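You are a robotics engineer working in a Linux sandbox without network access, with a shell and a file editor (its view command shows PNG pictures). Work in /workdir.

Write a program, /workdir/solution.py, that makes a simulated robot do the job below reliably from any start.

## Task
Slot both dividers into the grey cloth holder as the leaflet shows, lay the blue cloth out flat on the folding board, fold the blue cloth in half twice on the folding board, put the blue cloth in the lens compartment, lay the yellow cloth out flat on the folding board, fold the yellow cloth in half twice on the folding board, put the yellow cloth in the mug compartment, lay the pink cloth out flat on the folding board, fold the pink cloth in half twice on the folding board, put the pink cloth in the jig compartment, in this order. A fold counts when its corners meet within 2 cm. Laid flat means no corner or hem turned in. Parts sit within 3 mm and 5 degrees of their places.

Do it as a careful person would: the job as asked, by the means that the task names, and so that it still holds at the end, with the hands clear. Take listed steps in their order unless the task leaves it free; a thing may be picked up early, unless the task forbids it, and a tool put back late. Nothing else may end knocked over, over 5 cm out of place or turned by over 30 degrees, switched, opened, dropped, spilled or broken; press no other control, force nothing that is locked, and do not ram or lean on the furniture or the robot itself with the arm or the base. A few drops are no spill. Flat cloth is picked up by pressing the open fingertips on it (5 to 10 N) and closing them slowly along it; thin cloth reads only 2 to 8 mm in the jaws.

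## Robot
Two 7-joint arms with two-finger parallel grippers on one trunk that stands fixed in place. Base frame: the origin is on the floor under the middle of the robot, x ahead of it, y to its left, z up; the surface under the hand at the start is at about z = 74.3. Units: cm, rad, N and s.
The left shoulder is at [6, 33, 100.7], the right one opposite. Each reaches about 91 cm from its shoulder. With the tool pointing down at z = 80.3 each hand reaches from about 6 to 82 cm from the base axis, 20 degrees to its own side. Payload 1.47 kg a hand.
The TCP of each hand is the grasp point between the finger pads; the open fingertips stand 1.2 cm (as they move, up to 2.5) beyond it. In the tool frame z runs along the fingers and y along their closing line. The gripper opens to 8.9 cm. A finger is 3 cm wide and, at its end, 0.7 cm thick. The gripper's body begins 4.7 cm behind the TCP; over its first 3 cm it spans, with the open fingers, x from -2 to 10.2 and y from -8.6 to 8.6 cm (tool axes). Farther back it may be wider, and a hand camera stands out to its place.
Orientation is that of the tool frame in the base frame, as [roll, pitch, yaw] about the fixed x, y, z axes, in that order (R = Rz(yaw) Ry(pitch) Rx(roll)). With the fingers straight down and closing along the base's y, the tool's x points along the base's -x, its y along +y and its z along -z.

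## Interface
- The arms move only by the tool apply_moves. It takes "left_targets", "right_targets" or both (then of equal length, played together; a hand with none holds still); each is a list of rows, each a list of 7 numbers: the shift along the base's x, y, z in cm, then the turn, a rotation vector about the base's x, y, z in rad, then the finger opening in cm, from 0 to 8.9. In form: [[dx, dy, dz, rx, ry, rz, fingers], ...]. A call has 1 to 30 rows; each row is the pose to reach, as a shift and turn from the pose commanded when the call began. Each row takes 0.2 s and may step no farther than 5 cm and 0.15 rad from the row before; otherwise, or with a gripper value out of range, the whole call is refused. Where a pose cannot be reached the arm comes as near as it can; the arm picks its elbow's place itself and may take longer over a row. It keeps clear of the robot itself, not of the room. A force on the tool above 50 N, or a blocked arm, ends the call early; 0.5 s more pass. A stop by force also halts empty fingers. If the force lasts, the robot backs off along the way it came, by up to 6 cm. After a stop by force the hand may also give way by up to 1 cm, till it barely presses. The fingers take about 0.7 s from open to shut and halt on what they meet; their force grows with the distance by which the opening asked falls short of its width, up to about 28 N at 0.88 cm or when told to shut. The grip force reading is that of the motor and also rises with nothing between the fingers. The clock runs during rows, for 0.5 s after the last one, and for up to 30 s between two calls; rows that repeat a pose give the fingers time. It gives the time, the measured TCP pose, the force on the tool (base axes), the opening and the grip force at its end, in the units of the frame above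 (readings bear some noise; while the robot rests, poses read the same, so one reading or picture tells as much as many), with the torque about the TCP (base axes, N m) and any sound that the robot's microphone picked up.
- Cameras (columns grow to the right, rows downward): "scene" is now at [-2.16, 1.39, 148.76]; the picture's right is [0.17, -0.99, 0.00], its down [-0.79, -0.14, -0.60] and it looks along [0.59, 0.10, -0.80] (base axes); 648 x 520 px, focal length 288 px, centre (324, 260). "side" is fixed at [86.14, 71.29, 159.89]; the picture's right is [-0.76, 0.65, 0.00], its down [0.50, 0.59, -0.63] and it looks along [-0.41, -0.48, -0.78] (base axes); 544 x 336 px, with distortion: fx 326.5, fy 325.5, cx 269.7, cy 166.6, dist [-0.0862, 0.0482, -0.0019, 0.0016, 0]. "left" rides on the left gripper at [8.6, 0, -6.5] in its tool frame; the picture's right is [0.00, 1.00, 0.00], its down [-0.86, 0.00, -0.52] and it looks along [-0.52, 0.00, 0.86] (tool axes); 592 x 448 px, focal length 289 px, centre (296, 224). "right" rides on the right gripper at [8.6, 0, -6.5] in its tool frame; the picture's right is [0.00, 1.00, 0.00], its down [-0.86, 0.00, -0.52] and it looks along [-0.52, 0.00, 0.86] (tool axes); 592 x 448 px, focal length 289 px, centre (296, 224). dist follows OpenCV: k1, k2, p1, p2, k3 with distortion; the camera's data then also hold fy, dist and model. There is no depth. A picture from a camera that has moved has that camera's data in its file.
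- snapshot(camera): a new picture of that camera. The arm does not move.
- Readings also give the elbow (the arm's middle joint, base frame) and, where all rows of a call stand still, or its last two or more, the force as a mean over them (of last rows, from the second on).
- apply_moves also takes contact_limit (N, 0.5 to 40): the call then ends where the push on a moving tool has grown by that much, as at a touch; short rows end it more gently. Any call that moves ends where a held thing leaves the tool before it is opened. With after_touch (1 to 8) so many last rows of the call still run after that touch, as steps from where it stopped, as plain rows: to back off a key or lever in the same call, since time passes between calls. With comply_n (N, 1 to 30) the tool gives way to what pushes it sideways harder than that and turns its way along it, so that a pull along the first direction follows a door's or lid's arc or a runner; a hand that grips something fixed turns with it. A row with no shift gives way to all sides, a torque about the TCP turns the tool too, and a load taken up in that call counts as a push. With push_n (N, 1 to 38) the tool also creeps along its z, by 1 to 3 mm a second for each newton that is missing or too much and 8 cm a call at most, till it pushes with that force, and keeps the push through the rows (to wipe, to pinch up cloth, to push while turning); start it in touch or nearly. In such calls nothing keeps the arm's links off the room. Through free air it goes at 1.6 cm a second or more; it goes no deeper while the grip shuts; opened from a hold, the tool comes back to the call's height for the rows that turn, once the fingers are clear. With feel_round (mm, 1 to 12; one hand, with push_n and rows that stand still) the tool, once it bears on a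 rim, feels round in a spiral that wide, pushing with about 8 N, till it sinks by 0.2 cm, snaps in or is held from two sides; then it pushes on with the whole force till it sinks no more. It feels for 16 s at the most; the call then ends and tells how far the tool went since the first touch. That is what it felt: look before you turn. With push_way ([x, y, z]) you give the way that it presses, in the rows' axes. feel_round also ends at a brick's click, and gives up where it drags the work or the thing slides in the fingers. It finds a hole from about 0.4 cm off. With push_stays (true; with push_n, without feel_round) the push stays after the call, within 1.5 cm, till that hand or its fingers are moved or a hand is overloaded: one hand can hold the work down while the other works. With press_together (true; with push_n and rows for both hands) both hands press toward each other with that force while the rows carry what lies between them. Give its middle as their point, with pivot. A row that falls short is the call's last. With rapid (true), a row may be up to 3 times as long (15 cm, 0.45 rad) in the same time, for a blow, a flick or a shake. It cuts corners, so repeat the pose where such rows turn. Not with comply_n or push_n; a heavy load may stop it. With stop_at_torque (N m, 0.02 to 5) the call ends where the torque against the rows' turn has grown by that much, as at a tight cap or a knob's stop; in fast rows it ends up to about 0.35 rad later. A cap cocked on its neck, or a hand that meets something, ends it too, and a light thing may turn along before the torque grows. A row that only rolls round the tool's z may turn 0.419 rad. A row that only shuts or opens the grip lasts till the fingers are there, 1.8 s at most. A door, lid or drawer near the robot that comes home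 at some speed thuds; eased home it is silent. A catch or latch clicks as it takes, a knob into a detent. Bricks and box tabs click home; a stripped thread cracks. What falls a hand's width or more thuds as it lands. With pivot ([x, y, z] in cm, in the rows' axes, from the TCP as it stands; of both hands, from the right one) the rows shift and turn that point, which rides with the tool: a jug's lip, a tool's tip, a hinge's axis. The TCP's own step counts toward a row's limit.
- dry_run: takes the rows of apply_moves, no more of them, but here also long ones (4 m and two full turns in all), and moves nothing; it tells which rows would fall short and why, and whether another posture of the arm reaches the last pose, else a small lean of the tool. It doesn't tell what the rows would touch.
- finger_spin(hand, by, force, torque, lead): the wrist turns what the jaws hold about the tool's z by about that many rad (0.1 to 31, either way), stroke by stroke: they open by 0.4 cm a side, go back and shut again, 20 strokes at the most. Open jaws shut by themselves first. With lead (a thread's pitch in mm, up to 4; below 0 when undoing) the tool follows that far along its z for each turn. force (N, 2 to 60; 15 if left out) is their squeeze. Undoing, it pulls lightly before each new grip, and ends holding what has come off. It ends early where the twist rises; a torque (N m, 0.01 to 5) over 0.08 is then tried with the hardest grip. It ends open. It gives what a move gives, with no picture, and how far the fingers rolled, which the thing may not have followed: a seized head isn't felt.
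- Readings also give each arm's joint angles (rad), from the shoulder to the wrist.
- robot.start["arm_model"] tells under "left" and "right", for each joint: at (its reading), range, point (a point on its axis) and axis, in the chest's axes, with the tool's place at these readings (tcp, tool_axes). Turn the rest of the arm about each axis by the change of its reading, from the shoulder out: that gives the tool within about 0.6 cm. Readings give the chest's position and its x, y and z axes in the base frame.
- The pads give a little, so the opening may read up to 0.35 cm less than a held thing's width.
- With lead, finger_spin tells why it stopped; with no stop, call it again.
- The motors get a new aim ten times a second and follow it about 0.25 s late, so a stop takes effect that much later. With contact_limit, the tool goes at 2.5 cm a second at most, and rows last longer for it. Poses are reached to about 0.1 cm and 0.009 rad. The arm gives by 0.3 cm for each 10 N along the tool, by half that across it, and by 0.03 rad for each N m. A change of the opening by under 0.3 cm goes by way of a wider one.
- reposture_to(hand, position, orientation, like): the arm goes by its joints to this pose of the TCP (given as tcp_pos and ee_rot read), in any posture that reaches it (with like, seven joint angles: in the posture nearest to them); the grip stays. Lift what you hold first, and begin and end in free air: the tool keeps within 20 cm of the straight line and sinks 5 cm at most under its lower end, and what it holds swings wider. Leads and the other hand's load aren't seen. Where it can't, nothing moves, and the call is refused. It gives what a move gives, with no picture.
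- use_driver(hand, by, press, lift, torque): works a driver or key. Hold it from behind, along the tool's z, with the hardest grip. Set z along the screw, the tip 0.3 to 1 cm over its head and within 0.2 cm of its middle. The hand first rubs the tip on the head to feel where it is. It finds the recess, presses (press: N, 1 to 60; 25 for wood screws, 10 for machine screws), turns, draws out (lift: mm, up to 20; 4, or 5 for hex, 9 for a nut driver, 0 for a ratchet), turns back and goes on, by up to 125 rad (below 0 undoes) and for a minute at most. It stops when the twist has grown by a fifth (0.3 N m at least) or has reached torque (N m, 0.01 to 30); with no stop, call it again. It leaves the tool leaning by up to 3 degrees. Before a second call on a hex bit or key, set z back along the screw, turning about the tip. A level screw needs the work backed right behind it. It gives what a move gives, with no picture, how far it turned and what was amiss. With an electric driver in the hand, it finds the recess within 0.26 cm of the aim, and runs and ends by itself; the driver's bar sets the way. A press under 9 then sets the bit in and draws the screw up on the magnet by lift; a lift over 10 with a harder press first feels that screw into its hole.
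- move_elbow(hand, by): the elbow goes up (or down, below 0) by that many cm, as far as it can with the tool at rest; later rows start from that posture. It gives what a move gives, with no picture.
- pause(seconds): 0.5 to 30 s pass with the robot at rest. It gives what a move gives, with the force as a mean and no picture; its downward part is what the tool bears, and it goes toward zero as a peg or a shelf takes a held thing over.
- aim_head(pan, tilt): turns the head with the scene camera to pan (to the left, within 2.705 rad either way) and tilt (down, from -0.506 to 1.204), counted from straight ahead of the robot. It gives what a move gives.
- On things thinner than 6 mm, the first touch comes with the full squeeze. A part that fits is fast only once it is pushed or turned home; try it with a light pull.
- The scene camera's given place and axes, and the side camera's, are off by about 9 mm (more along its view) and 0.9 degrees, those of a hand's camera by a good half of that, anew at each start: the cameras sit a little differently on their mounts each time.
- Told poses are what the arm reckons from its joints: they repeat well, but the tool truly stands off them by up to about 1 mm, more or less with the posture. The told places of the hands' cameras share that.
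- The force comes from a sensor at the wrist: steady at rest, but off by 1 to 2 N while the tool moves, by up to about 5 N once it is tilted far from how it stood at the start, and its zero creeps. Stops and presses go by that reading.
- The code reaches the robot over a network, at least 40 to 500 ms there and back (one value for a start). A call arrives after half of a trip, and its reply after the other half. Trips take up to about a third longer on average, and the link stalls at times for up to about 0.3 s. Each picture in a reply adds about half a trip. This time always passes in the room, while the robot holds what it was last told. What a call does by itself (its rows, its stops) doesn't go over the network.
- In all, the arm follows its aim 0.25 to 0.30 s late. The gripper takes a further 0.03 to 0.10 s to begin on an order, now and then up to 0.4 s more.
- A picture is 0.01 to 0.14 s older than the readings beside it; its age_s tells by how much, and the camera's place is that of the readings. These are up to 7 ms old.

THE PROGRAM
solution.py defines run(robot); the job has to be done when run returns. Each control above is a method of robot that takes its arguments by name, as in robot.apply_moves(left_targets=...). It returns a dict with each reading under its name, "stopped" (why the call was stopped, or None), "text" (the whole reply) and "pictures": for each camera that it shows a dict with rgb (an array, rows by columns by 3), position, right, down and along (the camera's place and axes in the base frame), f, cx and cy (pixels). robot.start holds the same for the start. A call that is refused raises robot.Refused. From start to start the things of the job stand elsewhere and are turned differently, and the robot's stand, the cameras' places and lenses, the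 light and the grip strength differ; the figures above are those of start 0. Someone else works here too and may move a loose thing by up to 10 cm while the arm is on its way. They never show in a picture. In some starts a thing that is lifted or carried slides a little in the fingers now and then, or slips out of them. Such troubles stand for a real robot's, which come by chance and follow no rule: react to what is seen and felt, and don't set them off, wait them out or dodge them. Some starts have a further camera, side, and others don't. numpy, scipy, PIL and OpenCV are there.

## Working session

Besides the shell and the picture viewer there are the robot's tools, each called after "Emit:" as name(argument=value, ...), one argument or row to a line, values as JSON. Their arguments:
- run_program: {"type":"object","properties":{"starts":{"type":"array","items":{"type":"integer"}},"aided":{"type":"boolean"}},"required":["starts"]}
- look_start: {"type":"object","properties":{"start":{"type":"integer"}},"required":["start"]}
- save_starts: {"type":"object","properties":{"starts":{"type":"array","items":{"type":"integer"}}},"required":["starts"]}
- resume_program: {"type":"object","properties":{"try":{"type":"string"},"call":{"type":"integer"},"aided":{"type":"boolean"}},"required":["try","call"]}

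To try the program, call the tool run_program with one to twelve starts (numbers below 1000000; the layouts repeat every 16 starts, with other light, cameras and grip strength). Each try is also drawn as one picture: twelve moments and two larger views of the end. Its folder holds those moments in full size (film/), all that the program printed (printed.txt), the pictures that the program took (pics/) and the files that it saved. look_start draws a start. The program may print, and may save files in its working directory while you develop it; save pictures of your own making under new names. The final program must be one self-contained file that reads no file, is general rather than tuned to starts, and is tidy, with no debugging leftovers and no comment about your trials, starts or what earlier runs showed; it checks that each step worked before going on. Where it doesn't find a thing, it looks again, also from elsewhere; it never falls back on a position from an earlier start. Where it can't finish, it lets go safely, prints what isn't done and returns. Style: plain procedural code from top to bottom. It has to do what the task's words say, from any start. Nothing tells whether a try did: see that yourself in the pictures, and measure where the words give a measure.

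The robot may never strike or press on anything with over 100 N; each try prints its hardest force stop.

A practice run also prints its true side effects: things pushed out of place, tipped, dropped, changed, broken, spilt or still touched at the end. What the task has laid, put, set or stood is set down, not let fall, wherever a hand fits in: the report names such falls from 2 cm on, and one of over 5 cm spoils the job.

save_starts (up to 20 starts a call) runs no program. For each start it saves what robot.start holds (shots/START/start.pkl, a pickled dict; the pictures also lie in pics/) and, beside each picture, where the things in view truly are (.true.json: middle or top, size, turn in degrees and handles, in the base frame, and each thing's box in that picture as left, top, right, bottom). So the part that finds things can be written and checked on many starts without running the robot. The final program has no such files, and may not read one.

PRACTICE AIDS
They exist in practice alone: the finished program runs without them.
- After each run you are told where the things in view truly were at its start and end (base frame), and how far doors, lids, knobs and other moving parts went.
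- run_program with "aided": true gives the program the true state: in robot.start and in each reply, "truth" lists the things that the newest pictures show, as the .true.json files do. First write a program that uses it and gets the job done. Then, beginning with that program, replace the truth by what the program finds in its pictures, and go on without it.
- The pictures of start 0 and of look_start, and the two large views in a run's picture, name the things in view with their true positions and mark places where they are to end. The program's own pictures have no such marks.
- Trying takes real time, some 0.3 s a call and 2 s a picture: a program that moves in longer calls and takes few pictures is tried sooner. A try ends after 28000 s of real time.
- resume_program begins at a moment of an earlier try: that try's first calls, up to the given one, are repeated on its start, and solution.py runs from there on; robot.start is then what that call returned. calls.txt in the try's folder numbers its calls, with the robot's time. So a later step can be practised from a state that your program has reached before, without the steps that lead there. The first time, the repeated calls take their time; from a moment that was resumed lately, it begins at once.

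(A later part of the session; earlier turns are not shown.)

```bash
cd /workdir && wc -l src/*.py && cat src/60_fold.py
```

```text
  115 src/00_head.py
  130 src/10_motion.py
   89 src/20_camera.py
  222 src/30_survey.py
  323 src/40_dividers.py
  172 src/45_outline.py
  524 src/50_cloth.py
  290 src/60_fold.py
   41 src/99_run.py
 1906 total
# ---------------------------------------------------------------- folding and stowing

def corner_in_view(job, hand, colour, guess, outward):
    """The tip of the corner that points that way near a place, or else the middle of the board."""
    view = look(job, hand)
    points = level_grid(guess - 7, guess + 7, job["board"][2] + 0.4, 10)
    covered = cv2.medianBlur(resample(view, cloth_share(view, colour), points)[0], 3) > 0.5
    found = points[covered, :2]
    return found[(found @ heading(outward)).argmax()] if len(found) else job["board"][:2]


def lower_hem(job, colour, leeway):
    """The middle and yaw of the hem ahead of the hands, and the hand at its flatter end. None if it is curled or askew."""
    forward = job["board"][3]
    ends = {h: corner_in_view(job, h, colour, board_point(job, 7, SIDE[h] * CLOTH / 2), forward + SIDE[h] * np.pi / 4)
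            for h in HANDS}
    V.update(seen_left=rnd(ends["left"] - job["board"][:2]), seen_right=rnd(ends["right"] - job["board"][:2])); mark(job, colour, "servo" if job["pose"]["left"][2] > 79 else "servo2")  #D
    hem = ends["left"] - ends["right"]
    slack, askew = max(CLOTH - 0.5 - np.linalg.norm(hem), 0), wrapped(bearing(hem) - np.pi / 2 - forward)
    if slack > 1.4 + leeway or abs(askew) > 0.11 + 0.03 * leeway:
        return None
    neat = "left" if askew < 0 else "right"
    middle = (ends["left"] + ends["right"]) / 2 - min(slack / 2, 13 * abs(askew)) * outer_side(neat, forward)
    return middle, forward + 1.35 * askew + 0.01, neat


def corners_at(job, colour, outline, direction):
    """The layers' corners, from a close look at the folded cloth's corner that points this way."""
    corner = max(quadrangle(outline), key=lambda point: point @ heading(direction))
    place = np.append(corner, job["board"][2] + 0.7)
    tag, DBG["tag"] = DBG["tag"], "c %s %s %.3f %.3f %.3f" % (DBG["stage"], colour, *corner, direction)  #D
    found = layer_corners(look_at(job, nearer_hand(job, middle_of(outline)), place, 19), colour, place, direction)
    DBG["tag"] = tag; V["gap"] = rnd(gap_between(found)); V["tips"] = rnd([p - job["board"][:2] for p in found]); mark(job, colour, "gap")  #D
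    return found


def match_corners(job, colour, middle, yaw, neat):
    """Stroke the strip's top corners out to where they belong on the lower ones. True if they then meet."""
    outward = {h: outer_side(h, yaw) for h in HANDS}
    for strokes_left in (2, 1, 0):
        stacks = {h: layer_corners(look(job, h), colour, np.append(middle + (CLOTH / 2 - 1) * outward[h], job["board"][2] + 0.4),
                                   yaw + SIDE[h] * np.pi / 4) for h in HANDS}
        V["stacks"] = [rnd([p - job["board"][:2] for p in stacks[h]]) for h in HANDS]; V["neat"] = neat; mark(job, colour, "match")  #D
        if not all(stacks.values()):
            return False
        short = {h: max((stacks[h] - stacks[h][0]) @ outward[h]) - CREEP * (h == neat) for h in HANDS}
        hand = max(HANDS, key=short.get)
        if short[hand] < 0.55 or not strokes_left:
            break
        start = stacks[hand][0] - 0.9 * outward[hand] - INSET * heading(yaw)
        stroke(job, hand, start - 19 * outward[hand], start, start + (short[hand] + 0.3) * outward[hand])
    return all(gap_between(found) < 1.9 and np.ptp(np.dot(found, heading(yaw))) < 1.4 for found in stacks.values())


def fold_once(job, colour, outline, attempt):
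    """Lift the flat cloth by its far corners, lay its lower half down and bring those corners back on to its end.

    Gives the side of the strip's neater end, 1 for left and -1 for right, or None if the fold did not come out well."""
    forward = job["board"][3]
    grips, apart = hem_grips(job, edge_towards(quadrangle(outline), forward)[:2])
    apart += 0.3 * (CLOTH - 2 * BITE - apart)
    if not take_hem(job, colour, outline, grips):
        return None
    draw_out(job, apart, [(4, HANG + 4), (15, HANG + 4), (15, HANG - 1), (7, HANG - 5.5), (-8, 7), (-5, 10.5), (-2, 10), (1, 6)])
    hem = lower_hem(job, colour, min(attempt / 2, 1))
    if hem is None or not holds_cloth(job, HANDS):
        spread(job, apart, 0)
        swivel(job, find_cloth(job, colour, job["board"][:2]), np.pi / (1 + attempt % 2))      # curling corners are better held
        return None
    steer_hem(job, *hem[:2], apart, [(0, INSET + 1.5, 2.8, 1.5), (0, INSET + 0.3, 1.7, 0.7)])
    middle, yaw, neat = lower_hem(job, colour, 1) or hem
    lay_hem(job, middle - INSET * heading(yaw) - 0.1 * outer_side(neat, yaw), yaw, apart, 0.35, 1)
    met = match_corners(job, colour, middle, yaw, neat)
    mark(job, colour, "end")  #D
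    if met:
        return SIDE[neat]
    stage("U", colour)  #D
    peel(job, colour, forward)
    return None


def unfold(job, colour, hems, side):
    """Open a cloth on the board that is folded twice, from this side, and has its four hems in a direction."""
    stage("U", colour)  #D
    forward, outline = job["board"][3], find_cloth(job, colour, job["board"][:2])
    if np.abs(on_board(job, middle_of(outline))).max() < BOARD / 2:
        a, b = edge_towards(quadrangle(outline), hems)[:2]
        shove(job, middle_of(outline), bearing(b - a), job["board"][:2], wrapped(forward + np.pi / 2 - bearing(b - a)))
        peel(job, colour, forward - side * np.pi / 2, 2, 0.5 + 0.15 * side)
        peel(job, colour, forward)


def rolled(hold, xy, z, roll, opening=0.0):
    """The pose with the lower fingertip at a place and the fingers pointing forward by the roll.

    A hold tells which way is forward, to which side the camera stands out and how far the wrist leans to the left."""
    forward, side, pitch = hold
    turn = Rotation.from_euler("xyz", [-pitch, -roll, forward]).as_matrix()
    middle = np.append(xy, z) + turn @ [np.sign(roll) * opening / 2, 0, -drawn_back(opening)]
    return pose_of(middle, turn @ tool_axes(pose(xy, z, side * np.pi / 2)), forward + side * np.pi / 2, opening)


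def scoop(job, hand, point, hold, depth, thickness):
    """Grip the cloth flat where it hangs over the table's edge: one finger lifts it from below, the other shuts on it.

    True if what the fingers then hold is within a range of thickness."""
    corner = FINGER / 2 * np.sin(hold[2])
    under = min(job["front"] - on_board(job, point)[0] - 0.3 - corner * np.sin(SCOOP_ROLL), 0.6 * depth)
    room = np.clip(point[0] - PLATFORM - 3, 0, 1)
    way_in = [(7, 6), (-0.4, 3), (-0.9, 1.2)]
    way_under = [(-0.45, -0.3), (0.55 - room, -2.1 - 0.3 * room), (under - 0.05, -2.2 - 0.7 * room)]
    way_up = [(under, 0.6), (depth - 0.4, 0.9)]

    def take(course, opening=7.9, **options):
        way = [rolled(hold, point + x * heading(hold[0]), job["table"] + corner + z,
                      SCOOP_ROLL - 0.11 * (1 - room) * (z < 0), opening) for x, z in course]
        return move(job, {hand: way}, **options)

    park(job, [OTHER[hand]])
    if take(way_in[:2]):
        under_cloth = take(way_in[2:] + way_under, step=0.5, contact_limit=8) or job["pose"][hand][2] < job["table"] + 1
        for _ in range(3 * (under_cloth and take(way_up, step=0.5, contact_limit=8))):
            take([(depth, 1.0)], 0, step=0.4, hold=3)
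            mark(job, DBG["colour"], "pinched")  #D
            if job["reply"][hand + "_opening"] < thickness[0]:
                break
            if job["reply"][hand + "_opening"] < thickness[1]:
                return True
            take([(depth - 0.2, 1.4)], 2.4, step=0.3, hold=2)       # a hem that stands on edge props the fingers apart
        take(way_up[1:] * int(under_cloth) + way_in[:0:-1], step=0.5)
    take(way_in[:1])
    return False


def grip_at_edge(job, hand, colour, outline, side, aside, share, hold, layers):
    """Turn one side of the cloth to the robot, slide it out over the table's edge and grip it at a share of its length.

    Gives the cloth's corners, with the two that droop reckoned from the far ones, and the depth of the grip, or None."""
    order = [0, 1, 2, 3] if side < 0 else [1, 0, 3, 2]
    a, b, c, d = edge_towards(quadrangle(outline), job["board"][3] + side * np.pi / 2)[order]
    lengths = np.linalg.norm([a - d, b - c], axis=1)
    lengthwise, misses = layers == 2, 0
    inside = 12.0 if lengthwise else 7.2
    for _ in range(10):
        depth = SCOOP_DEPTH[layers] + 0.6 * (misses > 0)
        thickness = 0.135 + (0.06 - 0.008 * misses) * layers, 0.31 + 0.06 * layers + 0.15 * misses
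        goal = board_point(job, job["front"] - 2.2 - 0.35 * (misses > 0) + inside, aside)
        outward = bearing(a + b - c - d) if lengthwise else bearing(c - d) + side * np.pi / 2
        turn = wrapped(job["board"][3] + np.pi - outward)
        point = (a + b) / 2 + ((b - a) @ heading(outward) / 4 - inside) * heading(outward)
        log("@edge", rnd(turn), rnd(goal - point), rnd(on_board(job, [a, b, c, d]), 1))  #D
        if abs(turn) > 0.04 * layers or np.any(np.abs(on_board(job, goal) - on_board(job, point)) > (0.35, 1.8)):
            shove(job, point, outward + (not lengthwise) * np.pi / 2, goal, turn)
        elif V.update(fig=rnd(on_board(job, [a, b, c, d])), misses=misses) or mark(job, colour, "ready"): pass  #D
        elif scoop(job, hand, a + share * (b - a), hold, depth, thickness):
            return a, b, c, d, depth
        else:
            misses += 1
        outline = find_cloth(job, colour, goal + (lengths[0] / 2 - inside) * heading(job["board"][3]), 42, 0.2 * layers)
        mark(job, colour, "shoved")  #D
        a, b, c, d = edge_towards(quadrangle(outline), job["board"][3] + np.pi)[order]
        if np.abs(np.linalg.norm([a - d, b - c], axis=1) - lengths).max() > 3.5:
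            break
        a, b = d + lengths[0] * unit(a - d), c + lengths[1] * unit(b - c)
    return None


def carry(job, hand, way, step, hold=0):
    """Move the hand with the cloth in it. If that is lost on the way, the hand opens and goes up."""
    move(job, {hand: way}, step=step, hold=hold)
    if holds_cloth(job, [hand]):
        return True
    let_cloth_go(job, [hand])
    return False


def slip_out(job, hand, goal, hold, z, roll, travel):
    """Raise the upper finger and draw the lower one out from under the edge."""
    back = -np.sign(roll) * heading(hold[0])
    mark(job, DBG["colour"], "held")  #D
    move(job, {hand: rolled(hold, goal, z, roll, 2.4)}, step=0.3, hold=2)
    move(job, {hand: [rolled(hold, goal + travel * back, z + 0.3, roll * 0.7, 2.4),
                      rolled(hold, goal + (travel + 0.4) * back, z + 5, roll * 0.5, 2.4)]}, step=0.8)
    mark(job, DBG["colour"], "out")  #D


def pin_and_open(job, hand, goal, hold, floor):
    """Hold the cloth down with the upper finger and take the lower one away, so that it drags no layer along."""
    move(job, {hand: rolled(hold, goal, floor + 0.9, 0.26)}, step=0.5)
    touch_down(job, hand, floor - 0.3)
    mark(job, DBG["colour"], "held")  #D
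    z, ahead = job["pose"][hand][2], heading(hold[0])
    way = [rolled(hold, goal + (0.2 - w) * ahead, z - 0.3 * w / (w + 0.7), 0.3 / (w + 0.7), w) for w in (0.5, 0.5, 0.5, 1.2, 1.9, 2.6)]
    move(job, {hand: way}, step=0.2, hold=2)
    mark(job, DBG["colour"], "pinned")  #D
    move(job, {hand: [changed(way[-1], by=(0, 0, 1)), changed(way[-1], by=(*-0.8 * ahead, 5))]}, step=0.8)
    mark(job, DBG["colour"], "out")  #D


def pat(job, hand, point, outward):
    """Press the edge of a cloth down with the shut fingers, coming from inside so that it can't turn in."""
    yaw = job["pose"][hand][3]
    course = [(4.5, 7), (4.5, 3.4), (2.2, 2.4), (1.5, 1.5)]
    move(job, {hand: [holding_pose(job, hand, point - x * heading(outward), job["board"][2] + z, yaw, (0, 0))
                      for x, z in course]}, step=1.5)
    touch_down(job, hand, job["board"][2], step=0.4)
    mark(job, DBG["colour"], "pat")  #D
    clear_cloth(job, [hand])


def midline(job):
    """Where the robot's middle lies across the board."""
    return on_board(job, np.mean(list(job["shoulder"].values()), axis=0))[1]


def fold_again(job, colour, side, attempt):
    """Take the strip's end of this side at the table's edge and lay it on the other end. The outline then, or None."""
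    forward, ahead = job["board"][3], heading(job["board"][3])
    outline = find_cloth(job, colour, job["board"][:2], 38, 0.4)
    aside = np.clip(midline(job) + 8, -8, 8)
    hold = forward, -1, np.clip((midline(job) - aside - 2) / 60, 0, 0.6)
    share, low, roll = 0.55, 1.8 + FINGER / 2 * np.sin(hold[2]), -0.4
    grip = fills(outline, (CLOTH, CLOTH / 2), 3.6) and grip_at_edge(job, "left", colour, outline, side, aside, share, hold, 2)
    if not grip:
        return None
    a, b, c, d, depth = grip
    point = a + share * (b - a)
    start, spare = point + depth * ahead, np.linalg.norm(c - b) - CLOTH
    goal = c + (point - b) - (depth + spare / 2 + 1.8 * (point - b) @ ahead) * ahead
    arc = [rolled(hold, start + (goal - start) * (t / 2 + (1 - np.cos(np.pi * t)) / 4),
                  job["board"][2] + low - 0.9 * (1 - t) + 8.3 * np.sin(np.pi * t), SCOOP_ROLL + t * (roll - SCOOP_ROLL))
           for t in np.linspace(0, 1, 13)[1:]]
    if not carry(job, "left", arc[:6], 1.6):
        return None
    stack = forward + side * np.pi / 4
    lowest = corner_in_view(job, "left", colour, c, stack)
    V["lowest"] = rnd(lowest - job["board"][:2]); mark(job, colour, "apex")  #D
    slid = np.clip((lowest - c) @ ahead, -1.2, 0.5) * ahead
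    if not carry(job, "left", [changed(q, by=slid) for q in arc[6:]], 1.6):
        return None
    slip_out(job, "left", goal + slid, hold, job["board"][2] + low, roll, depth + 0.5)
    pat(job, "left", c + slid + 1.7 * unit(d - c), forward)
    outline = find_cloth(job, colour, (c + d) / 2 - CLOTH / 4 * ahead, 30, 0.8)
    V["fig"] = rnd(on_board(job, quadrangle(outline))); mark(job, colour, "end")  #D
    if fills(outline, (CLOTH / 2 + 0.5, CLOTH / 2 + 0.5), 2.8):
        found = corners_at(job, colour, outline, stack)
        V["gap"] = rnd(gap_between(found + [c + slid])); mark(job, colour, "gap")  #D
        if found and gap_between(found + [c + slid]) < min(1.8 + 0.1 * attempt, 2):
            return outline
    unfold(job, colour, forward + side * np.pi / 2, side)
    return None


def stow(job, colour, outline, side):
    """Take the folded cloth by its hems, tip it up, and tip it down again in its compartment. True if it lies there."""
    forward, centre = job["board"][3], from_frame(job["holder"], LABELS[colour])[:2]
    floor = job["board"][2] + HOLDER_FLOOR
    aside = min(max(midline(job) - 3, -8), midline(job) + 8) if midline(job) < 12 else midline(job) - 7
    hold, share, low, roll = (forward, 1, 0), 0.78, 1.25, 0.42
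    grip = grip_at_edge(job, "right", colour, outline, side, aside, share, hold, 4)
    if grip is None:
        return False
    a, b, _, _, depth = grip
    point, hang, angles = a + share * (b - a), CLOTH / 2 - 0.3 - depth, np.linspace(0, np.pi / 2, 6)
    up = [rolled(hold, point + (depth + 0.9 * hang * (1 - np.cos(t))) * heading(forward),
                 floor + 1 + hang * np.sin(t), SCOOP_ROLL - 0.15 * t) for t in angles[1:]]
    cramped = np.linalg.norm(centre - job["shoulder"]["right"][:2]) < 50 or centre[0] < PLATFORM + 30
    hold = wrapped(job["holder"][3], forward, np.pi / 2) - cramped * np.pi / 2, 1, 0
    ahead, spine = heading(hold[0]), heading(hold[0] - side * np.pi / 2)
    goal = centre + (depth - 5.3) * ahead - 3.4 * spine
    down = [rolled(hold, goal + 0.9 * hang * (1 - np.cos(t)) * ahead, floor + low + (hang + 1 - low) * np.sin(t),
                   roll - 0.15 * t) for t in angles[::-1]]
    down = [within_reach(job, "right", q) for q in [changed(down[0], by=(*-3 * ahead, z)) for z in (9, 2.5)] + down]
    if not (carry(job, "right", up + [changed(up[-1], by=(0, 0, 9))], 1.6) and carry(job, "right", down[:1], 2.5, 2)
            and not mark(job, colour, "up")  #D
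            and carry(job, "right", down[1:], 1.2)):
        return False
    pin_and_open(job, "right", goal, hold, floor)
    pat(job, "right", centre - 6.2 * ahead - 5.0 * spine, hold[0] + np.pi)
    outline = find_cloth(job, colour, centre, 30, 0.8)
    V["fig"] = rnd(on_board(job, quadrangle(outline))); mark(job, colour, "end")  #D
    if (np.linalg.norm(middle_of(outline) - centre) < 2.5 and 0.2 < area_of(outline) / CLOTH ** 2 < 0.33
            and gap_between(corners_at(job, colour, outline, bearing(-ahead - spine))) < 2.1):
        return True
    stage("U", colour); mark(job, colour, "unfold")  #D
    lift_out(job, point_on_side(outline, bearing(spine), 0.5) - 2.8 * spine, bearing(spine))
    unfold(job, colour, bearing(-ahead), side)
    return False
```

```bash
cd /workdir && cat src/50_cloth.py src/99_run.py
```

```text
# ---------------------------------------------------------------- finding and gripping cloth

V = {}  #D


def on_board(job, xy):
    """Board coordinates of a point or of points."""
    return (np.asarray(xy)[..., :2] - job["board"][:2]) @ np.column_stack(
        [heading(job["board"][3]), heading(job["board"][3] + np.pi / 2)])


def board_point(job, x, y):
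    return from_frame(job["board"], [x, y, 0])[:2]


def holder_gap(job, xy):
    """How far a point lies outside the holder."""
    return np.abs(into_frame(job["holder"], [*xy[:2], 0])[:2]).max() - HOLDER / 2


def ground(job, xy):
    """The height of the board or the table at a point."""
    return job["board"][2] if np.abs(on_board(job, xy)).max() < BOARD / 2 + 1 else job["table"]


def nearer_hand(job, xy):
    """The hand on whose side of the board a point lies; on the board, the one that reaches it better."""
    aside = on_board(job, xy)[1]
    if abs(aside) > BOARD / 2:
        return "left" if aside > 0 else "right"
    return min(HANDS, key=lambda h: abs(np.linalg.norm(xy[:2] - job["shoulder"][h][:2]) - 47))


def seen_whole(view, outline, z):
    """True if neither the picture's border nor the open fingers cut the outline."""
    pixels = project(view, np.column_stack([outline, np.full(len(outline), z)]))
    aside, low = ((pixels - [view["cx"], view["cy"]]) / view["f"]).T
    return in_picture(view, pixels, 4).all() and not np.any((low > 0.13) & (np.abs(aside) > 0.3))


def find_cloth(job, colour, place=None, height=46.0, above=0.2):
    """The cloth's outline, from a close look at where it should be, or else wherever it is."""
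    z = job["board"][2] + above

    def finder(view):
        return cloth_outline(view, colour, z)

    for _ in range(5):
        if place is None:
            park(job)
            outline = head_search(job, finder)
            if outline is None:
                outline = hand_search(job, finder, from_frame(job["board"], SEARCH_PLACES))
            if outline is None:
                break
        else:
            hand = nearer_hand(job, place)
            park(job, [OTHER[hand]])
            view = look_at(job, hand, [*place, z], height)
            untwist(job, hand)
            outline = finder(view)
            if outline is not None and seen_whole(view, outline, z):
                others = (cloth_outline(view, other, z) for other in LABELS if other != colour)
                job["others"] = [other for other in others if other is not None]
                return outline
            height = min(height + 6, 58)
        place = None if outline is None else (outline.min(axis=0) + outline.max(axis=0)) / 2
    raise Unfinished("it is not to be seen")


def still_there(job, hand, colour, outline):
    """True if the cloth round the waiting hand lies as the outline says."""
    view = look(job, hand)
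    q = job["pose"][hand]
    middle = q[:2] + heading(q[3])
    points = level_grid(middle - 6, middle + 6, job["board"][2] + 0.4, 1)
    share, seen = resample(view, cloth_share(view, colour), points)
    seen &= project(view, points)[..., 1] < view["cy"] + 0.1 * view["f"]
    depths = np.array([depth_in(outline, point) for point in points[seen]])
    return np.sum(((share[seen] > 0.5) != (depths > 0)) & (np.abs(depths) > 1.0)) < 5


def leaning_along(job, hand, q):
    """The pose, leaning as far as the arm needs, but so that both fingertips stay at one height."""
    way = heading(q[3]) * np.sign(np.cos(q[3] - azimuth(job, hand, q)))
    leant = [changed(q, lean=q[4:6] + lean * way) for lean in np.arange(0, 0.3, 0.03)]
    return next((p for p in leant if stretch(job, hand, p) < ARM_LENGTH - 1.2), None)


def reaching(job, hand, q):
    leant = leaning_along(job, hand, q)
    return within_reach(job, hand, q) if leant is None else leant


def work_fingers(job, hand, openings, drift, force):
    """Go through these openings while pressing down; the hand shifts by the drift for each cm that they grow."""
    rows = [[*(w - job["opening"][hand]) * np.append(drift, 0), 0, 0, 0, w] for w in openings]
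    send(job, {hand: rows}, push_n=force, push_way=DOWN)


def holds_cloth(job, hands):
    return all(0.02 < job["reply"][h + "_opening"] < 2.2 for h in hands)


def hover(job, grips):
    """Bring the open hands over their grips."""
    return move(job, {h: reaching(job, h, changed(q, by=(0, 0, 10))) for h, q in grips.items()}, hold=1)


def pinch(job, hand, grip, drift):
    """Press the open fingers on the cloth and shut them. True if they then hold some."""
    above = 4.5 if holder_gap(job, grip) > 2 else 8
    if not move(job, {hand: changed(reaching(job, hand, grip), by=(0, 0, above))}):
        return False
    touch_down(job, hand, grip[2] - 1.0, step=0.4)
    work_fingers(job, hand, np.clip(np.arange(grip[6] + 1, -2, -0.5), 0, grip[6]), drift, 5.5)
    return holds_cloth(job, [hand])


def holding_pose(job, hand, xy, z, yaw, lean):
    """The shut pose whose lowest point is at this height."""
    q = reaching(job, hand, pose(xy, z, yaw, lean))
    return changed(q, by=(0, 0, np.abs(tool_axes(q)[2, :2]) @ (FINGER / 2, 0.7)))


def let_cloth_go(job, hands, opening=4.5):
    """Open the fingers just clear of what is under them and take the hands up."""
    rise(job, hands, job["board"][2] + 0.8)
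    move(job, {h: changed(commanded(job, h), opening=max(opening, job["opening"][h])) for h in hands}, hold=3)
    clear_cloth(job, hands)


def clear_cloth(job, hands):
    rise(job, hands, job["board"][2] + 5, step=1.5)
    rise(job, hands, job["board"][2] + 11)


def set_down(job, poses, force):
    """Bring the fingertips down on the cloth at these poses. True if the hands got there."""
    if not (hover(job, poses) and move(job, {h: changed(q, by=(0, 0, 2.5)) for h, q in poses.items()})):
        return False
    for hand, q in poses.items():
        touch_down(job, hand, q[2] - 1.8, force, step=0.4)
    return True


def pin_down(job, hand):
    set_fingers(job, [hand], job["opening"][hand], 3, push_n=9, push_way=DOWN, push_stays=True)


def slide(job, ways):
    """Press the fingertips on the cloth at their first poses and slide it along through the others."""
    ways = {h: [reaching(job, h, q) for q in way] for h, way in ways.items()}
    park(job, [h for h in HANDS if h not in ways])
    if set_down(job, {h: way[0] for h, way in ways.items()}, 4):
        ways = {h: [changed(q, z=job["pose"][h][2]) for q in way[:1] * 3 + way] for h, way in ways.items()}
        move(job, ways, step=1.0, turn=0.1, hold=1, push_n=6, push_way=DOWN)
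    clear_cloth(job, ways)


def shove(job, point, along, goal, turn):
    """Slide and turn the cloth under one hand, with its open fingertips one behind the other along a direction."""
    hand = nearer_hand(job, goal)
    yaw = wrapped(along + np.pi / 2, azimuth(job, hand, goal) - turn / 2, np.pi)
    first = pose(point, job["board"][2], yaw, opening=8.5)
    slide(job, {hand: [first, changed(first, xy=goal, yaw=yaw + turn)]})


def stroke(job, hand, pin, start, end):
    """Pin the cloth under the other hand and wipe over it lightly, easing off at the end so that it doesn't snap back."""
    yaw = wrapped(bearing(end - start) - SIDE[hand] * np.pi / 2, job["board"][3])
    if set_down(job, {h: reaching(job, h, pose(xy, ground(job, xy), yaw)) for h, xy in ((OTHER[hand], pin), (hand, start))}, 2):
        pin_down(job, OTHER[hand])
        way = [changed(job["pose"][hand], xy=xy) for xy in (start, end, end - 0.3 * unit(end - start))]
        move(job, {hand: way}, step=max(np.linalg.norm(end - start) / 24, 0.3), push_n=2.5, push_way=DOWN)
        mark(job, DBG["colour"], "stroked")  #D
    clear_cloth(job, HANDS)


def room_on(job, outline, direction):
    """How far one can go from the middle of the cloth while staying well on it and on the board."""
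    middle = middle_of(outline)
    return next(r for r in np.arange(0, BOARD, 0.5) if depth_in(outline, middle + r * direction) < 2.5
                or np.abs(on_board(job, middle + r * direction)).max() > BOARD / 2 - 1.5)


def swivel(job, outline, turn):
    """Turn the cloth and bring it to the middle of the board, under both hands if there is room for them."""
    farthest = ((outline - middle_of(outline)) @ heading(job["board"][3] - turn)).max()
    centre, parts = board_point(job, min(CLOTH / 2 - farthest, 0), 0), int(abs(turn) / 1.9) + 1
    turn /= parts
    for _ in range(parts):
        middle = middle_of(outline)
        yaws = job["board"][3] - turn / 2 + (0.95 - abs(turn) / 2) * np.linspace(-1, 1, 7)
        yaw = max(yaws, key=lambda a: sum(room_on(job, outline, outer_side(h, a)) for h in HANDS))
        room = {h: min(room_on(job, outline, outer_side(h, yaw)), 12) for h in HANDS}
        if sum(room.values()) < HANDS_APART + 2:
            shove(job, middle, yaw + np.pi / 2, centre, turn)
        else:
            slide(job, {h: [pose(middle + t * (centre - middle) + room[h] * outer_side(h, yaw + t * turn),
                                 job["board"][2], yaw + t * turn) for t in np.linspace(0, 1, 13)] for h in HANDS})
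        outline = centre + (outline - middle) @ np.array([heading(turn), heading(turn + np.pi / 2)])


# ---------------------------------------------------------------- laying a cloth out

def grab(job, hand, outline, point):
    """Pinch a crumpled cloth just inside a corner of its outline. True if it is held."""
    around = outline[np.linalg.norm(outline - point, axis=1) < 7].mean(axis=0)
    inward = bearing(0.8 * around + 0.2 * middle_of(outline) - point)
    xy = point + 3.6 * heading(inward)
    grip = pose(xy, ground(job, xy), wrapped(inward + np.pi / 2, azimuth(job, hand, xy), np.pi), opening=4.0)
    park(job, [OTHER[hand]])
    if hover(job, {hand: grip}) and pinch(job, hand, grip, (0, 0)):
        mark(job, DBG["colour"], "pinched")  #D
        return True
    let_cloth_go(job, [hand])
    return False


def drag(job, hand, way, turn):
    """Pull the held cloth along points (x, y, height) of the board, turning the hand, and smooth the pinch out."""
    yaws = job["pose"][hand][3] + turn * np.minimum(np.linspace(0, 1.5, len(way)), 1)
    points = from_frame(job["board"], way)
    if move(job, {hand: [reaching(job, hand, pose(p, p[2], yaw)) for p, yaw in zip(points, yaws)]}, step=2.2):
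        closing = outer_side(hand, yaws[-1])
        touch_down(job, hand, job["table"] - 0.3)
        work_fingers(job, hand, [0.7] * 3 + list(np.arange(0.7, 5, 0.35)) + [4.5],
                     closing * np.sign(closing @ (points[-1] - points[-2])[:2]) / 2, 5)
    let_cloth_go(job, [hand])


def apart_from_others(job, point):
    """How far a point is from the other cloths, including what may be hidden of them."""
    return min((-depth_in(cv2.convexHull(o.astype(np.float32)), point) for o in job["others"]), default=99.0)


def leading_point(job, outline, towards, attempt):
    """A point of the outline by which to pull the cloth that way: a corner if there is one, away from other cloths."""
    middle = middle_of(outline)
    choice = [(c["place"], c["flaw"]) for c in corners_of(outline)] + [(point, 1.7) for point in outline[::25]]
    costs = [flaw - 2.5 * unit(point - middle) @ unit(towards) + max(9 - apart_from_others(job, point), 0) / 2
             for point, flaw in choice]
    return choice[np.argsort(costs)[attempt // 2 % 3]][0]


def fetch_cloth(job, outline, attempt):
    """Drag a cloth from the table on to the board, which also pulls it open."""
    middle = middle_of(outline)
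    hand = nearer_hand(job, middle)
    side = SIDE[hand]
    point = leading_point(job, outline, heading(job["board"][3] - side * 2.0), attempt)
    if grab(job, hand, outline, point):
        x, y = on_board(job, job["pose"][hand])
        way = [(x, y - side, 1.2), (min(x, 6), min(y * side - 3, 18) * side, 1.2), (7, 10 * side, 1.2),
               (7, 4 * side, 1.2), (-1, -4 * side, 1.2), (-7.5, -10.5 * side, 1.1)]
        drag(job, hand, way, wrapped(job["board"][3] - side * 2.36 - bearing(point - middle)))


def pull_open(job, outline, attempt):
    """Draw a corner of a bunched cloth out as far as the board allows, having made room for that."""
    middle = middle_of(outline)
    point = leading_point(job, outline, heading(2.4 * attempt), 0)
    way = on_board(job, point) - on_board(job, middle)
    end = 12 * way / np.abs(way).max()
    shift = board_point(job, *-0.45 * end) - middle
    shove(job, middle, bearing(point - middle), middle + shift, 0)
    hand = nearer_hand(job, job["board"])
    if grab(job, hand, outline + shift, point + shift):
        start = on_board(job, job["pose"][hand])
        drag(job, hand, [(*start, 2), (*(start + end) / 2, 3), (*end, 1.2)], 0)


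def wall_gap(job, xy):
    """How far a point is from the holder's walls and from the dividers that are in it."""
    local = np.abs(into_frame(job["holder"], [*xy[:2], 0])[:2])
    return max(holder_gap(job, xy), min(*local[:job["slotted"]], *HOLDER / 2 - local))


def free_spot(job, outline):
    """Where a cloth that lies in or on the holder can be pinched clear of the walls, and the hand's yaw for it."""
    middle = middle_of(outline)
    choice = [middle + share * (point - middle) for share in (0, 0.3, 0.6) for point in outline[::40]]
    xy = max(choice, key=lambda p: min(wall_gap(job, p), 6) + min(depth_in(outline, p), 2.5))
    return xy, max(job["holder"][3] + np.array([0, np.pi / 2]),
                   key=lambda a: min(wall_gap(job, xy + 3 * outer_side(h, a)) for h in HANDS))


def lift_out(job, xy, leading):
    """Pinch a cloth in the holder and lay it on the board without turning it, moving in the leading direction."""
    hand = nearer_hand(job, xy)
    grip = pose(xy, ground(job, xy), wrapped(leading, azimuth(job, hand, xy), np.pi), opening=4.5)
    park(job, [OTHER[hand]])
    if hover(job, {hand: grip}) and pinch(job, hand, grip, (0, 0)):
        mark(job, DBG["colour"], "pinched")  #D
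        start, way = on_board(job, xy), heading(leading - job["board"][3])
        course = [(*start - 4 * way, 9), (*start - 4 * way, HANG + 3)]
        drag(job, hand, course + [(*x * way, z) for x, z in ((-6, HANG + 3), (-6, 12), (0, 6), (7, 1.8))], 0)
    else:
        let_cloth_go(job, [hand])


def hook(job, hand, point, inward, thickest):
    """Pin the cloth with one finger and sweep the other in over its edge, lower each time.

    True once it catches something that is no thicker than this."""
    xy = point + 1.4 * heading(inward)
    grip = pose(xy, ground(job, xy), wrapped(inward + np.pi / 2, azimuth(job, hand, xy), np.pi), opening=5.6)
    park(job, [OTHER[hand]])
    hover(job, {hand: grip})
    for roll in (0.14, 0.1, 0.07, 0.045, 0.02, 0, -0.03):
        if pinch(job, hand, changed(grip, lean=-roll * heading(inward)), -heading(inward) / 2):
            V["roll"] = roll; mark(job, DBG["colour"], "hooked")  #D
            if job["reply"][hand + "_opening"] < thickest:
                return True
            work_fingers(job, hand, np.arange(1, 5.7, 0.4), -heading(inward) / 2, 4)
            break
        rise(job, [hand], grip[2] + 3)
    clear_cloth(job, [hand])
    return False


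def point_on_side(outline, side, share):
    a, b = edge_towards(quadrangle(outline), side)[:2]
    return outline[np.linalg.norm(outline - (a + share * (b - a)), axis=1).argmin()]


def peel(job, colour, side, layers=1, share=0.5):
    """Open a fold: make room, hook the upper layers at a share of one side and turn them back across the cloth."""
    outline = find_cloth(job, colour, job["board"][:2])
    mark(job, colour, "peel")  #D
    middle, way = middle_of(outline), heading(side - job["board"][3])
    end = -12.5 * way
    shift = (board_point(job, *-end) - point_on_side(outline, side, share)) @ heading(side)
    shove(job, middle, side + np.pi / 2, board_point(job, *(on_board(job, middle) @ way + shift) * way), 0)
    hand = nearer_hand(job, job["board"])
    for aside, thickest in ((0, 0.3 * layers), (0.17, 0.3 * layers), (-0.17, 2)):
        outline = find_cloth(job, colour, job["board"][:2])
        if hook(job, hand, point_on_side(outline, side, share + aside), side + np.pi, thickest):
            start = on_board(job, job["pose"][hand])
            height = np.linalg.norm(end - start) / 3
            course = (0.02, 2), (0.3, height), (0.6, height), (1, 1.3)
            drag(job, hand, [(*start + t * (end - start), z) for t, z in course], 0)
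            return


def hem_grips(job, ends):
    """Both hands' grips at the ends of a hem, and how far apart they are once shut.

    The fingers close along the hem, or aslant as far as it takes to keep the hands apart."""
    span, inward = np.linalg.norm(ends[1] - ends[0]), bearing(ends[1] - ends[0]) + np.pi / 2
    along = np.clip((span - HANDS_APART) / 2, INSET, BITE)
    across = np.sqrt(BITE ** 2 + INSET ** 2 - along ** 2)
    slant = np.pi / 2 * (BITE - along) / (BITE - INSET)
    grips = {}
    for hand, corner in zip(("right", "left"), ends):
        yaw = wrapped(inward + np.pi, job["board"][3]) + SIDE[hand] * slant
        xy = corner + across * heading(inward) + along * heading(inward + SIDE[hand] * np.pi / 2)
        grips[hand] = pose(xy + 2 * outer_side(hand, yaw), ground(job, xy), yaw, opening=4.0)
    return grips, span - 2 * along


def outer_side(hand, yaw):
    """The direction from the inner finger to the outer one, of a hand that holds a hem."""
    return heading(yaw + SIDE[hand] * np.pi / 2)


def take_hem(job, colour, outline, grips):
    """Pinch the cloth with each hand, the inner finger staying put, and raise it a little. Unless both hold it, it is let go."""
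    if not (hover(job, grips) and all(still_there(job, h, colour, outline) for h in HANDS)):
        return False
    for hand, grip in grips.items():
        for _ in range(2):
            if pinch(job, hand, grip, outer_side(hand, grip[3]) / 2):
                break
            rise(job, [hand], grip[2] + 5.5)
    if holds_cloth(job, HANDS):
        mark(job, colour, "pinched")  #D
        back = -heading(np.mean([job["pose"][h][3] for h in HANDS]))
        move(job, {h: changed(job["pose"][h], by=(*2 * back, 4)) for h in HANDS}, step=1.5)
        if holds_cloth(job, HANDS):
            return True
        move(job, {h: changed(job["pose"][h], by=-2 * back, z=grips[h][2] + 1) for h in HANDS}, step=1.5)
    let_cloth_go(job, HANDS)
    return False


def draw_out(job, apart, course, lean=0.0):
    """Lift the hem that the hands hold, set it square across the board and take it along a course of (x, height)."""
    outward = np.mean([job["pose"][h][3] for h in HANDS])
    rising = min(job["pose"][h][2] for h in HANDS) < job["board"][2] + 10
    ways = {}
    for hand in HANDS:
        q = job["pose"][hand]
        points = from_frame(job["board"], [(x, SIDE[hand] * apart / 2, z) for x, z in course])
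        way = [changed(q, by=-4 * heading(outward), z=job["board"][2] + 12)] if rising else []
        way += [pose(p, p[2], q[3] + job["board"][3] - outward, lean * heading(job["board"][3])) for p in points]
        ways[hand] = [reaching(job, hand, p) for p in way]
    if not move(job, ways, step=2.2):
        move(job, {h: ways[h][-1:] for h in HANDS}, step=2.2)


def shake(job):
    """Swing the cloth that hangs from both hands to and fro, so that its creases fall open."""
    rows = [[*x * heading(job["board"][3]), 0, 0, 0, 0, 0] for x in (3, 6, 0, -6, 0, 6, 0, -6, 0, 4, 0, -2, 0, 0, 0, 0)]
    mark(job, DBG["colour"], "hang")  #D
    send(job, {h: rows for h in HANDS}, rapid=True)
    mark(job, DBG["colour"], "shaken")  #D


def pull_pleat(job, hand, first):
    """Open the fingers on the cloth, the inner one staying put, and ease off so that it doesn't snap back."""
    openings = [first] * 3 + list(np.arange(first, 4.65, 0.35)) + [4.6, 4.2]
    work_fingers(job, hand, openings, outer_side(hand, job["pose"][hand][3]) / 2, 3)


def steer_hem(job, middle, yaw, apart, course):
    """Take the held hem near its place, by stages of (slack, distance before the place, height, step)."""
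    for slack, back, height, step in course:
        places = {h: middle + (apart - slack) / 2 * outer_side(h, yaw) - back * heading(yaw) for h in HANDS}
        yaws = {h: job["pose"][h][3] + yaw - np.mean([job["pose"][g][3] for g in HANDS]) for h in HANDS}
        move(job, {h: holding_pose(job, h, places[h], job["board"][2] + height, yaws[h], -0.03 * outer_side(h, yaws[h]))
                   for h in HANDS}, step=step)
        mark(job, DBG["colour"], "steer %.1f %.1f" % (slack, back))  #D


def lay_hem(job, middle, yaw, apart, height, pulls):
    """Set the pinches down with their flaps trailing outward. In turn one hand pins the cloth, the other flattens it."""
    steer_hem(job, middle, yaw, apart, [(0, 0.3, height + 1.4, 0.9), (1.6, 0, height + 0.5, 0.4), (0, 0, height + 0.35, 0.4)])
    mark(job, DBG["colour"], "held")  #D
    for hand in HANDS:
        touch_down(job, hand, job["table"] - 0.3)
    for first, hand in itertools.product((0.7, 2.4)[:pulls], HANDS):
        pin_down(job, OTHER[hand])
        if job["opening"][hand] > first:
            lifted = changed(job["pose"][hand], by=(0, 0, 1.6))
            closer = changed(lifted, by=(first - lifted[6]) / 2 * outer_side(hand, lifted[3]), opening=first)
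            move(job, {hand: [lifted, lifted, closer, closer, changed(closer, by=(0, 0, -1.3))]}, step=0.8)
            touch_down(job, hand, job["table"] - 0.3, force=2)
        pull_pleat(job, hand, first)
        mark(job, DBG["colour"], "pull %s %d" % (hand, first))  #D
    mark(job, DBG["colour"], "open")  #D
    clear_cloth(job, HANDS)


def tauten(job, apart, spare):
    """Hold the cloth up and draw the hands apart by the spare length, or till its hem is taut. How far apart they are then."""
    pulls = []
    for width in np.linspace(apart, apart + spare, round(spare / 0.7) + 1):
        draw_out(job, width, [(-8, HANG + 5)])
        pulls.append(sum(-outer_side(h, job["board"][3]) @ job["reply"][h + "_wrist_force"][:2] for h in HANDS))
        if pulls[-1] > min(pulls) + 3:
            draw_out(job, apart, [(-8, HANG + 5)])
            break
        apart = width
    V["pulls"] = rnd(pulls); V["spare"] = rnd(spare); mark(job, DBG["colour"], "taut")  #D
    return apart


def spread(job, apart, spare):
    """Shake the held cloth out, wipe its lower end up over the table's edge and draw it out flat over the board."""
    front, end = job["front"], CLOTH / 2 - 3
    room = min(np.linalg.norm(board_point(job, front, 0) - job["shoulder"][h][:2]) - 12.5 for h in HANDS)
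    behind, apart = front - np.clip(room, 0, 5), tauten(job, apart, spare)
    shake(job)
    draw_out(job, apart, [(behind, HANG + 4), (behind, HANG), (behind + 2, HANG - 8)], -0.2)
    draw_out(job, apart, [(front + 7, HANG - 8), (front + 13, HANG - 6), (end - 5, 6), (end - 1.5, 2.5)])
    lay_hem(job, board_point(job, end, 0), job["board"][3], apart, 0, 2)


def turn_to_far_side(job, edge):
    """The turn of the cloth that would make this edge its far one."""
    return wrapped(job["board"][3] + np.pi / 2 - bearing(edge["ends"][1] - edge["ends"][0]))


def in_both_hands_reach(job, edge):
    corners = on_board(job, edge["ends"])
    return (abs(turn_to_far_side(job, edge)) < 0.75 and np.abs(corners[:, 0]).max() < BOARD / 2 + 1
            and min(apart_from_others(job, corner) for corner in edge["ends"]) > 2
            and min(holder_gap(job, corner) for corner in edge["ends"]) > 3)


def lay_out(job, colour, folded):
    """Work on the cloth, which may have been folded before, till it lies flat and square on the board. Its outline then."""
    spreads = turns = near_misses = stalls = widest = 0
    for attempt in range(60):
        outline = find_cloth(job, colour, job["board"][:2] if folded or attempt else None)
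        middle, area = middle_of(outline), area_of(outline) / CLOTH ** 2
        flat = lies_flat(outline, np.clip(near_misses / 6 - 0.3, 0, 1))
        near_misses += lies_flat(outline, 1)
        if area > min(widest + 0.04, 0.8):
            widest, stalls = area, 0
        favour = 3 if flat else 0.3 * turns if turns else -1 if spreads else 0.2
        edge = min(edges_of(outline), default=None,
                   key=lambda e: e["flaw"] + 0.05 * abs(turn_to_far_side(job, e)) - favour * in_both_hands_reach(job, e))
        if holder_gap(job, middle) <= 2:
            mark(job, colour, "unfold")  #D
            lift_out(job, *free_spot(job, outline))
        elif np.abs(on_board(job, middle)).max() > BOARD / 2:
            mark(job, colour, "fetch")  #D
            fetch_cloth(job, outline, attempt)
        elif stalls > 2 and area < 0.55 or folded and fills(outline, (CLOTH, CLOTH / 2 - 0.5), 2.6):
            peel(job, colour, job["board"][3])
            widest = spreads = turns = 0
        elif edge is None or turns > 2 or stalls > 2:
            mark(job, colour, "pull")  #D
            pull_open(job, outline, attempt)
            spreads, stalls, turns = 0, (stalls + 1) % 4, 0
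        elif not in_both_hands_reach(job, edge) or flat and np.abs(on_board(job, outline)).max() > BOARD / 2:
            mark(job, colour, "turn%.1f" % turn_to_far_side(job, edge))  #D
            swivel(job, outline, turn_to_far_side(job, edge))
            spreads, turns = 0, turns + 1
        elif flat:
            mark(job, colour, "end")  #D
            return outline
        else:
            mark(job, colour, "spread")  #D
            grips, apart = hem_grips(job, edge["ends"])
            if take_hem(job, colour, outline, grips):
                spread(job, apart - 0.4, max(CLOTH - edge["span"], 0))
            spreads, stalls, turns = spreads + 1, stalls + 1, 0
    raise Unfinished("it would not lie flat")


# ---------------------------------------------------------------- the job

def put_away(job, colour):
    """Lay a cloth out, fold it twice and stow it. After a step that did not come out well, begin it anew."""
    for attempt in range(8):
        DBG["round"] = attempt; variants(job, colour, attempt); stage("L", colour)  #D
        outline = lay_out(job, colour, attempt > 0)
        stage("F1", colour)  #D
        side = fold_once(job, colour, outline, attempt)
        stage("F2", colour)  #D
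        outline = None if side is None else fold_again(job, colour, side, attempt)
        stage("S", colour)  #D
        if outline is not None and stow(job, colour, outline, side):
            return
    raise Unfinished("its folds would not come out well")


def let_all_go(job):
    """Set down whatever a hand still holds, open the fingers and take the hands up."""
    for hand in HANDS:
        if job["opening"][hand] == 0 and job["reply"][hand + "_opening"] > 0.02:
            touch_down(job, hand, WORK_LEVEL + 1.5, step=0.5)
        set_fingers(job, [hand], min(job["reply"][hand + "_opening"] + 2, WIDE), 3)
        rise(job, [hand], WORK_LEVEL + 20, step=2)


def run(robot):
    job = connect(robot)
    steps = [(f"slot the {colour} divider", slot_divider, colour) for colour in SLOTS]
    steps += [(f"lay out, fold and stow the {colour} cloth", put_away, colour) for colour in LABELS]
    try:
        survey(job)
        while steps:
            _, step, colour = steps[0]
            step(job, colour)
            steps.pop(0)
        park(job)
    except (Unfinished, robot.Refused) as trouble:
        log("@FAIL", trouble)  #D
        let_all_go(job)
        print(f"Stopped, as {trouble}. Not done: " + "; ".join(text for text, _, _ in steps))
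```

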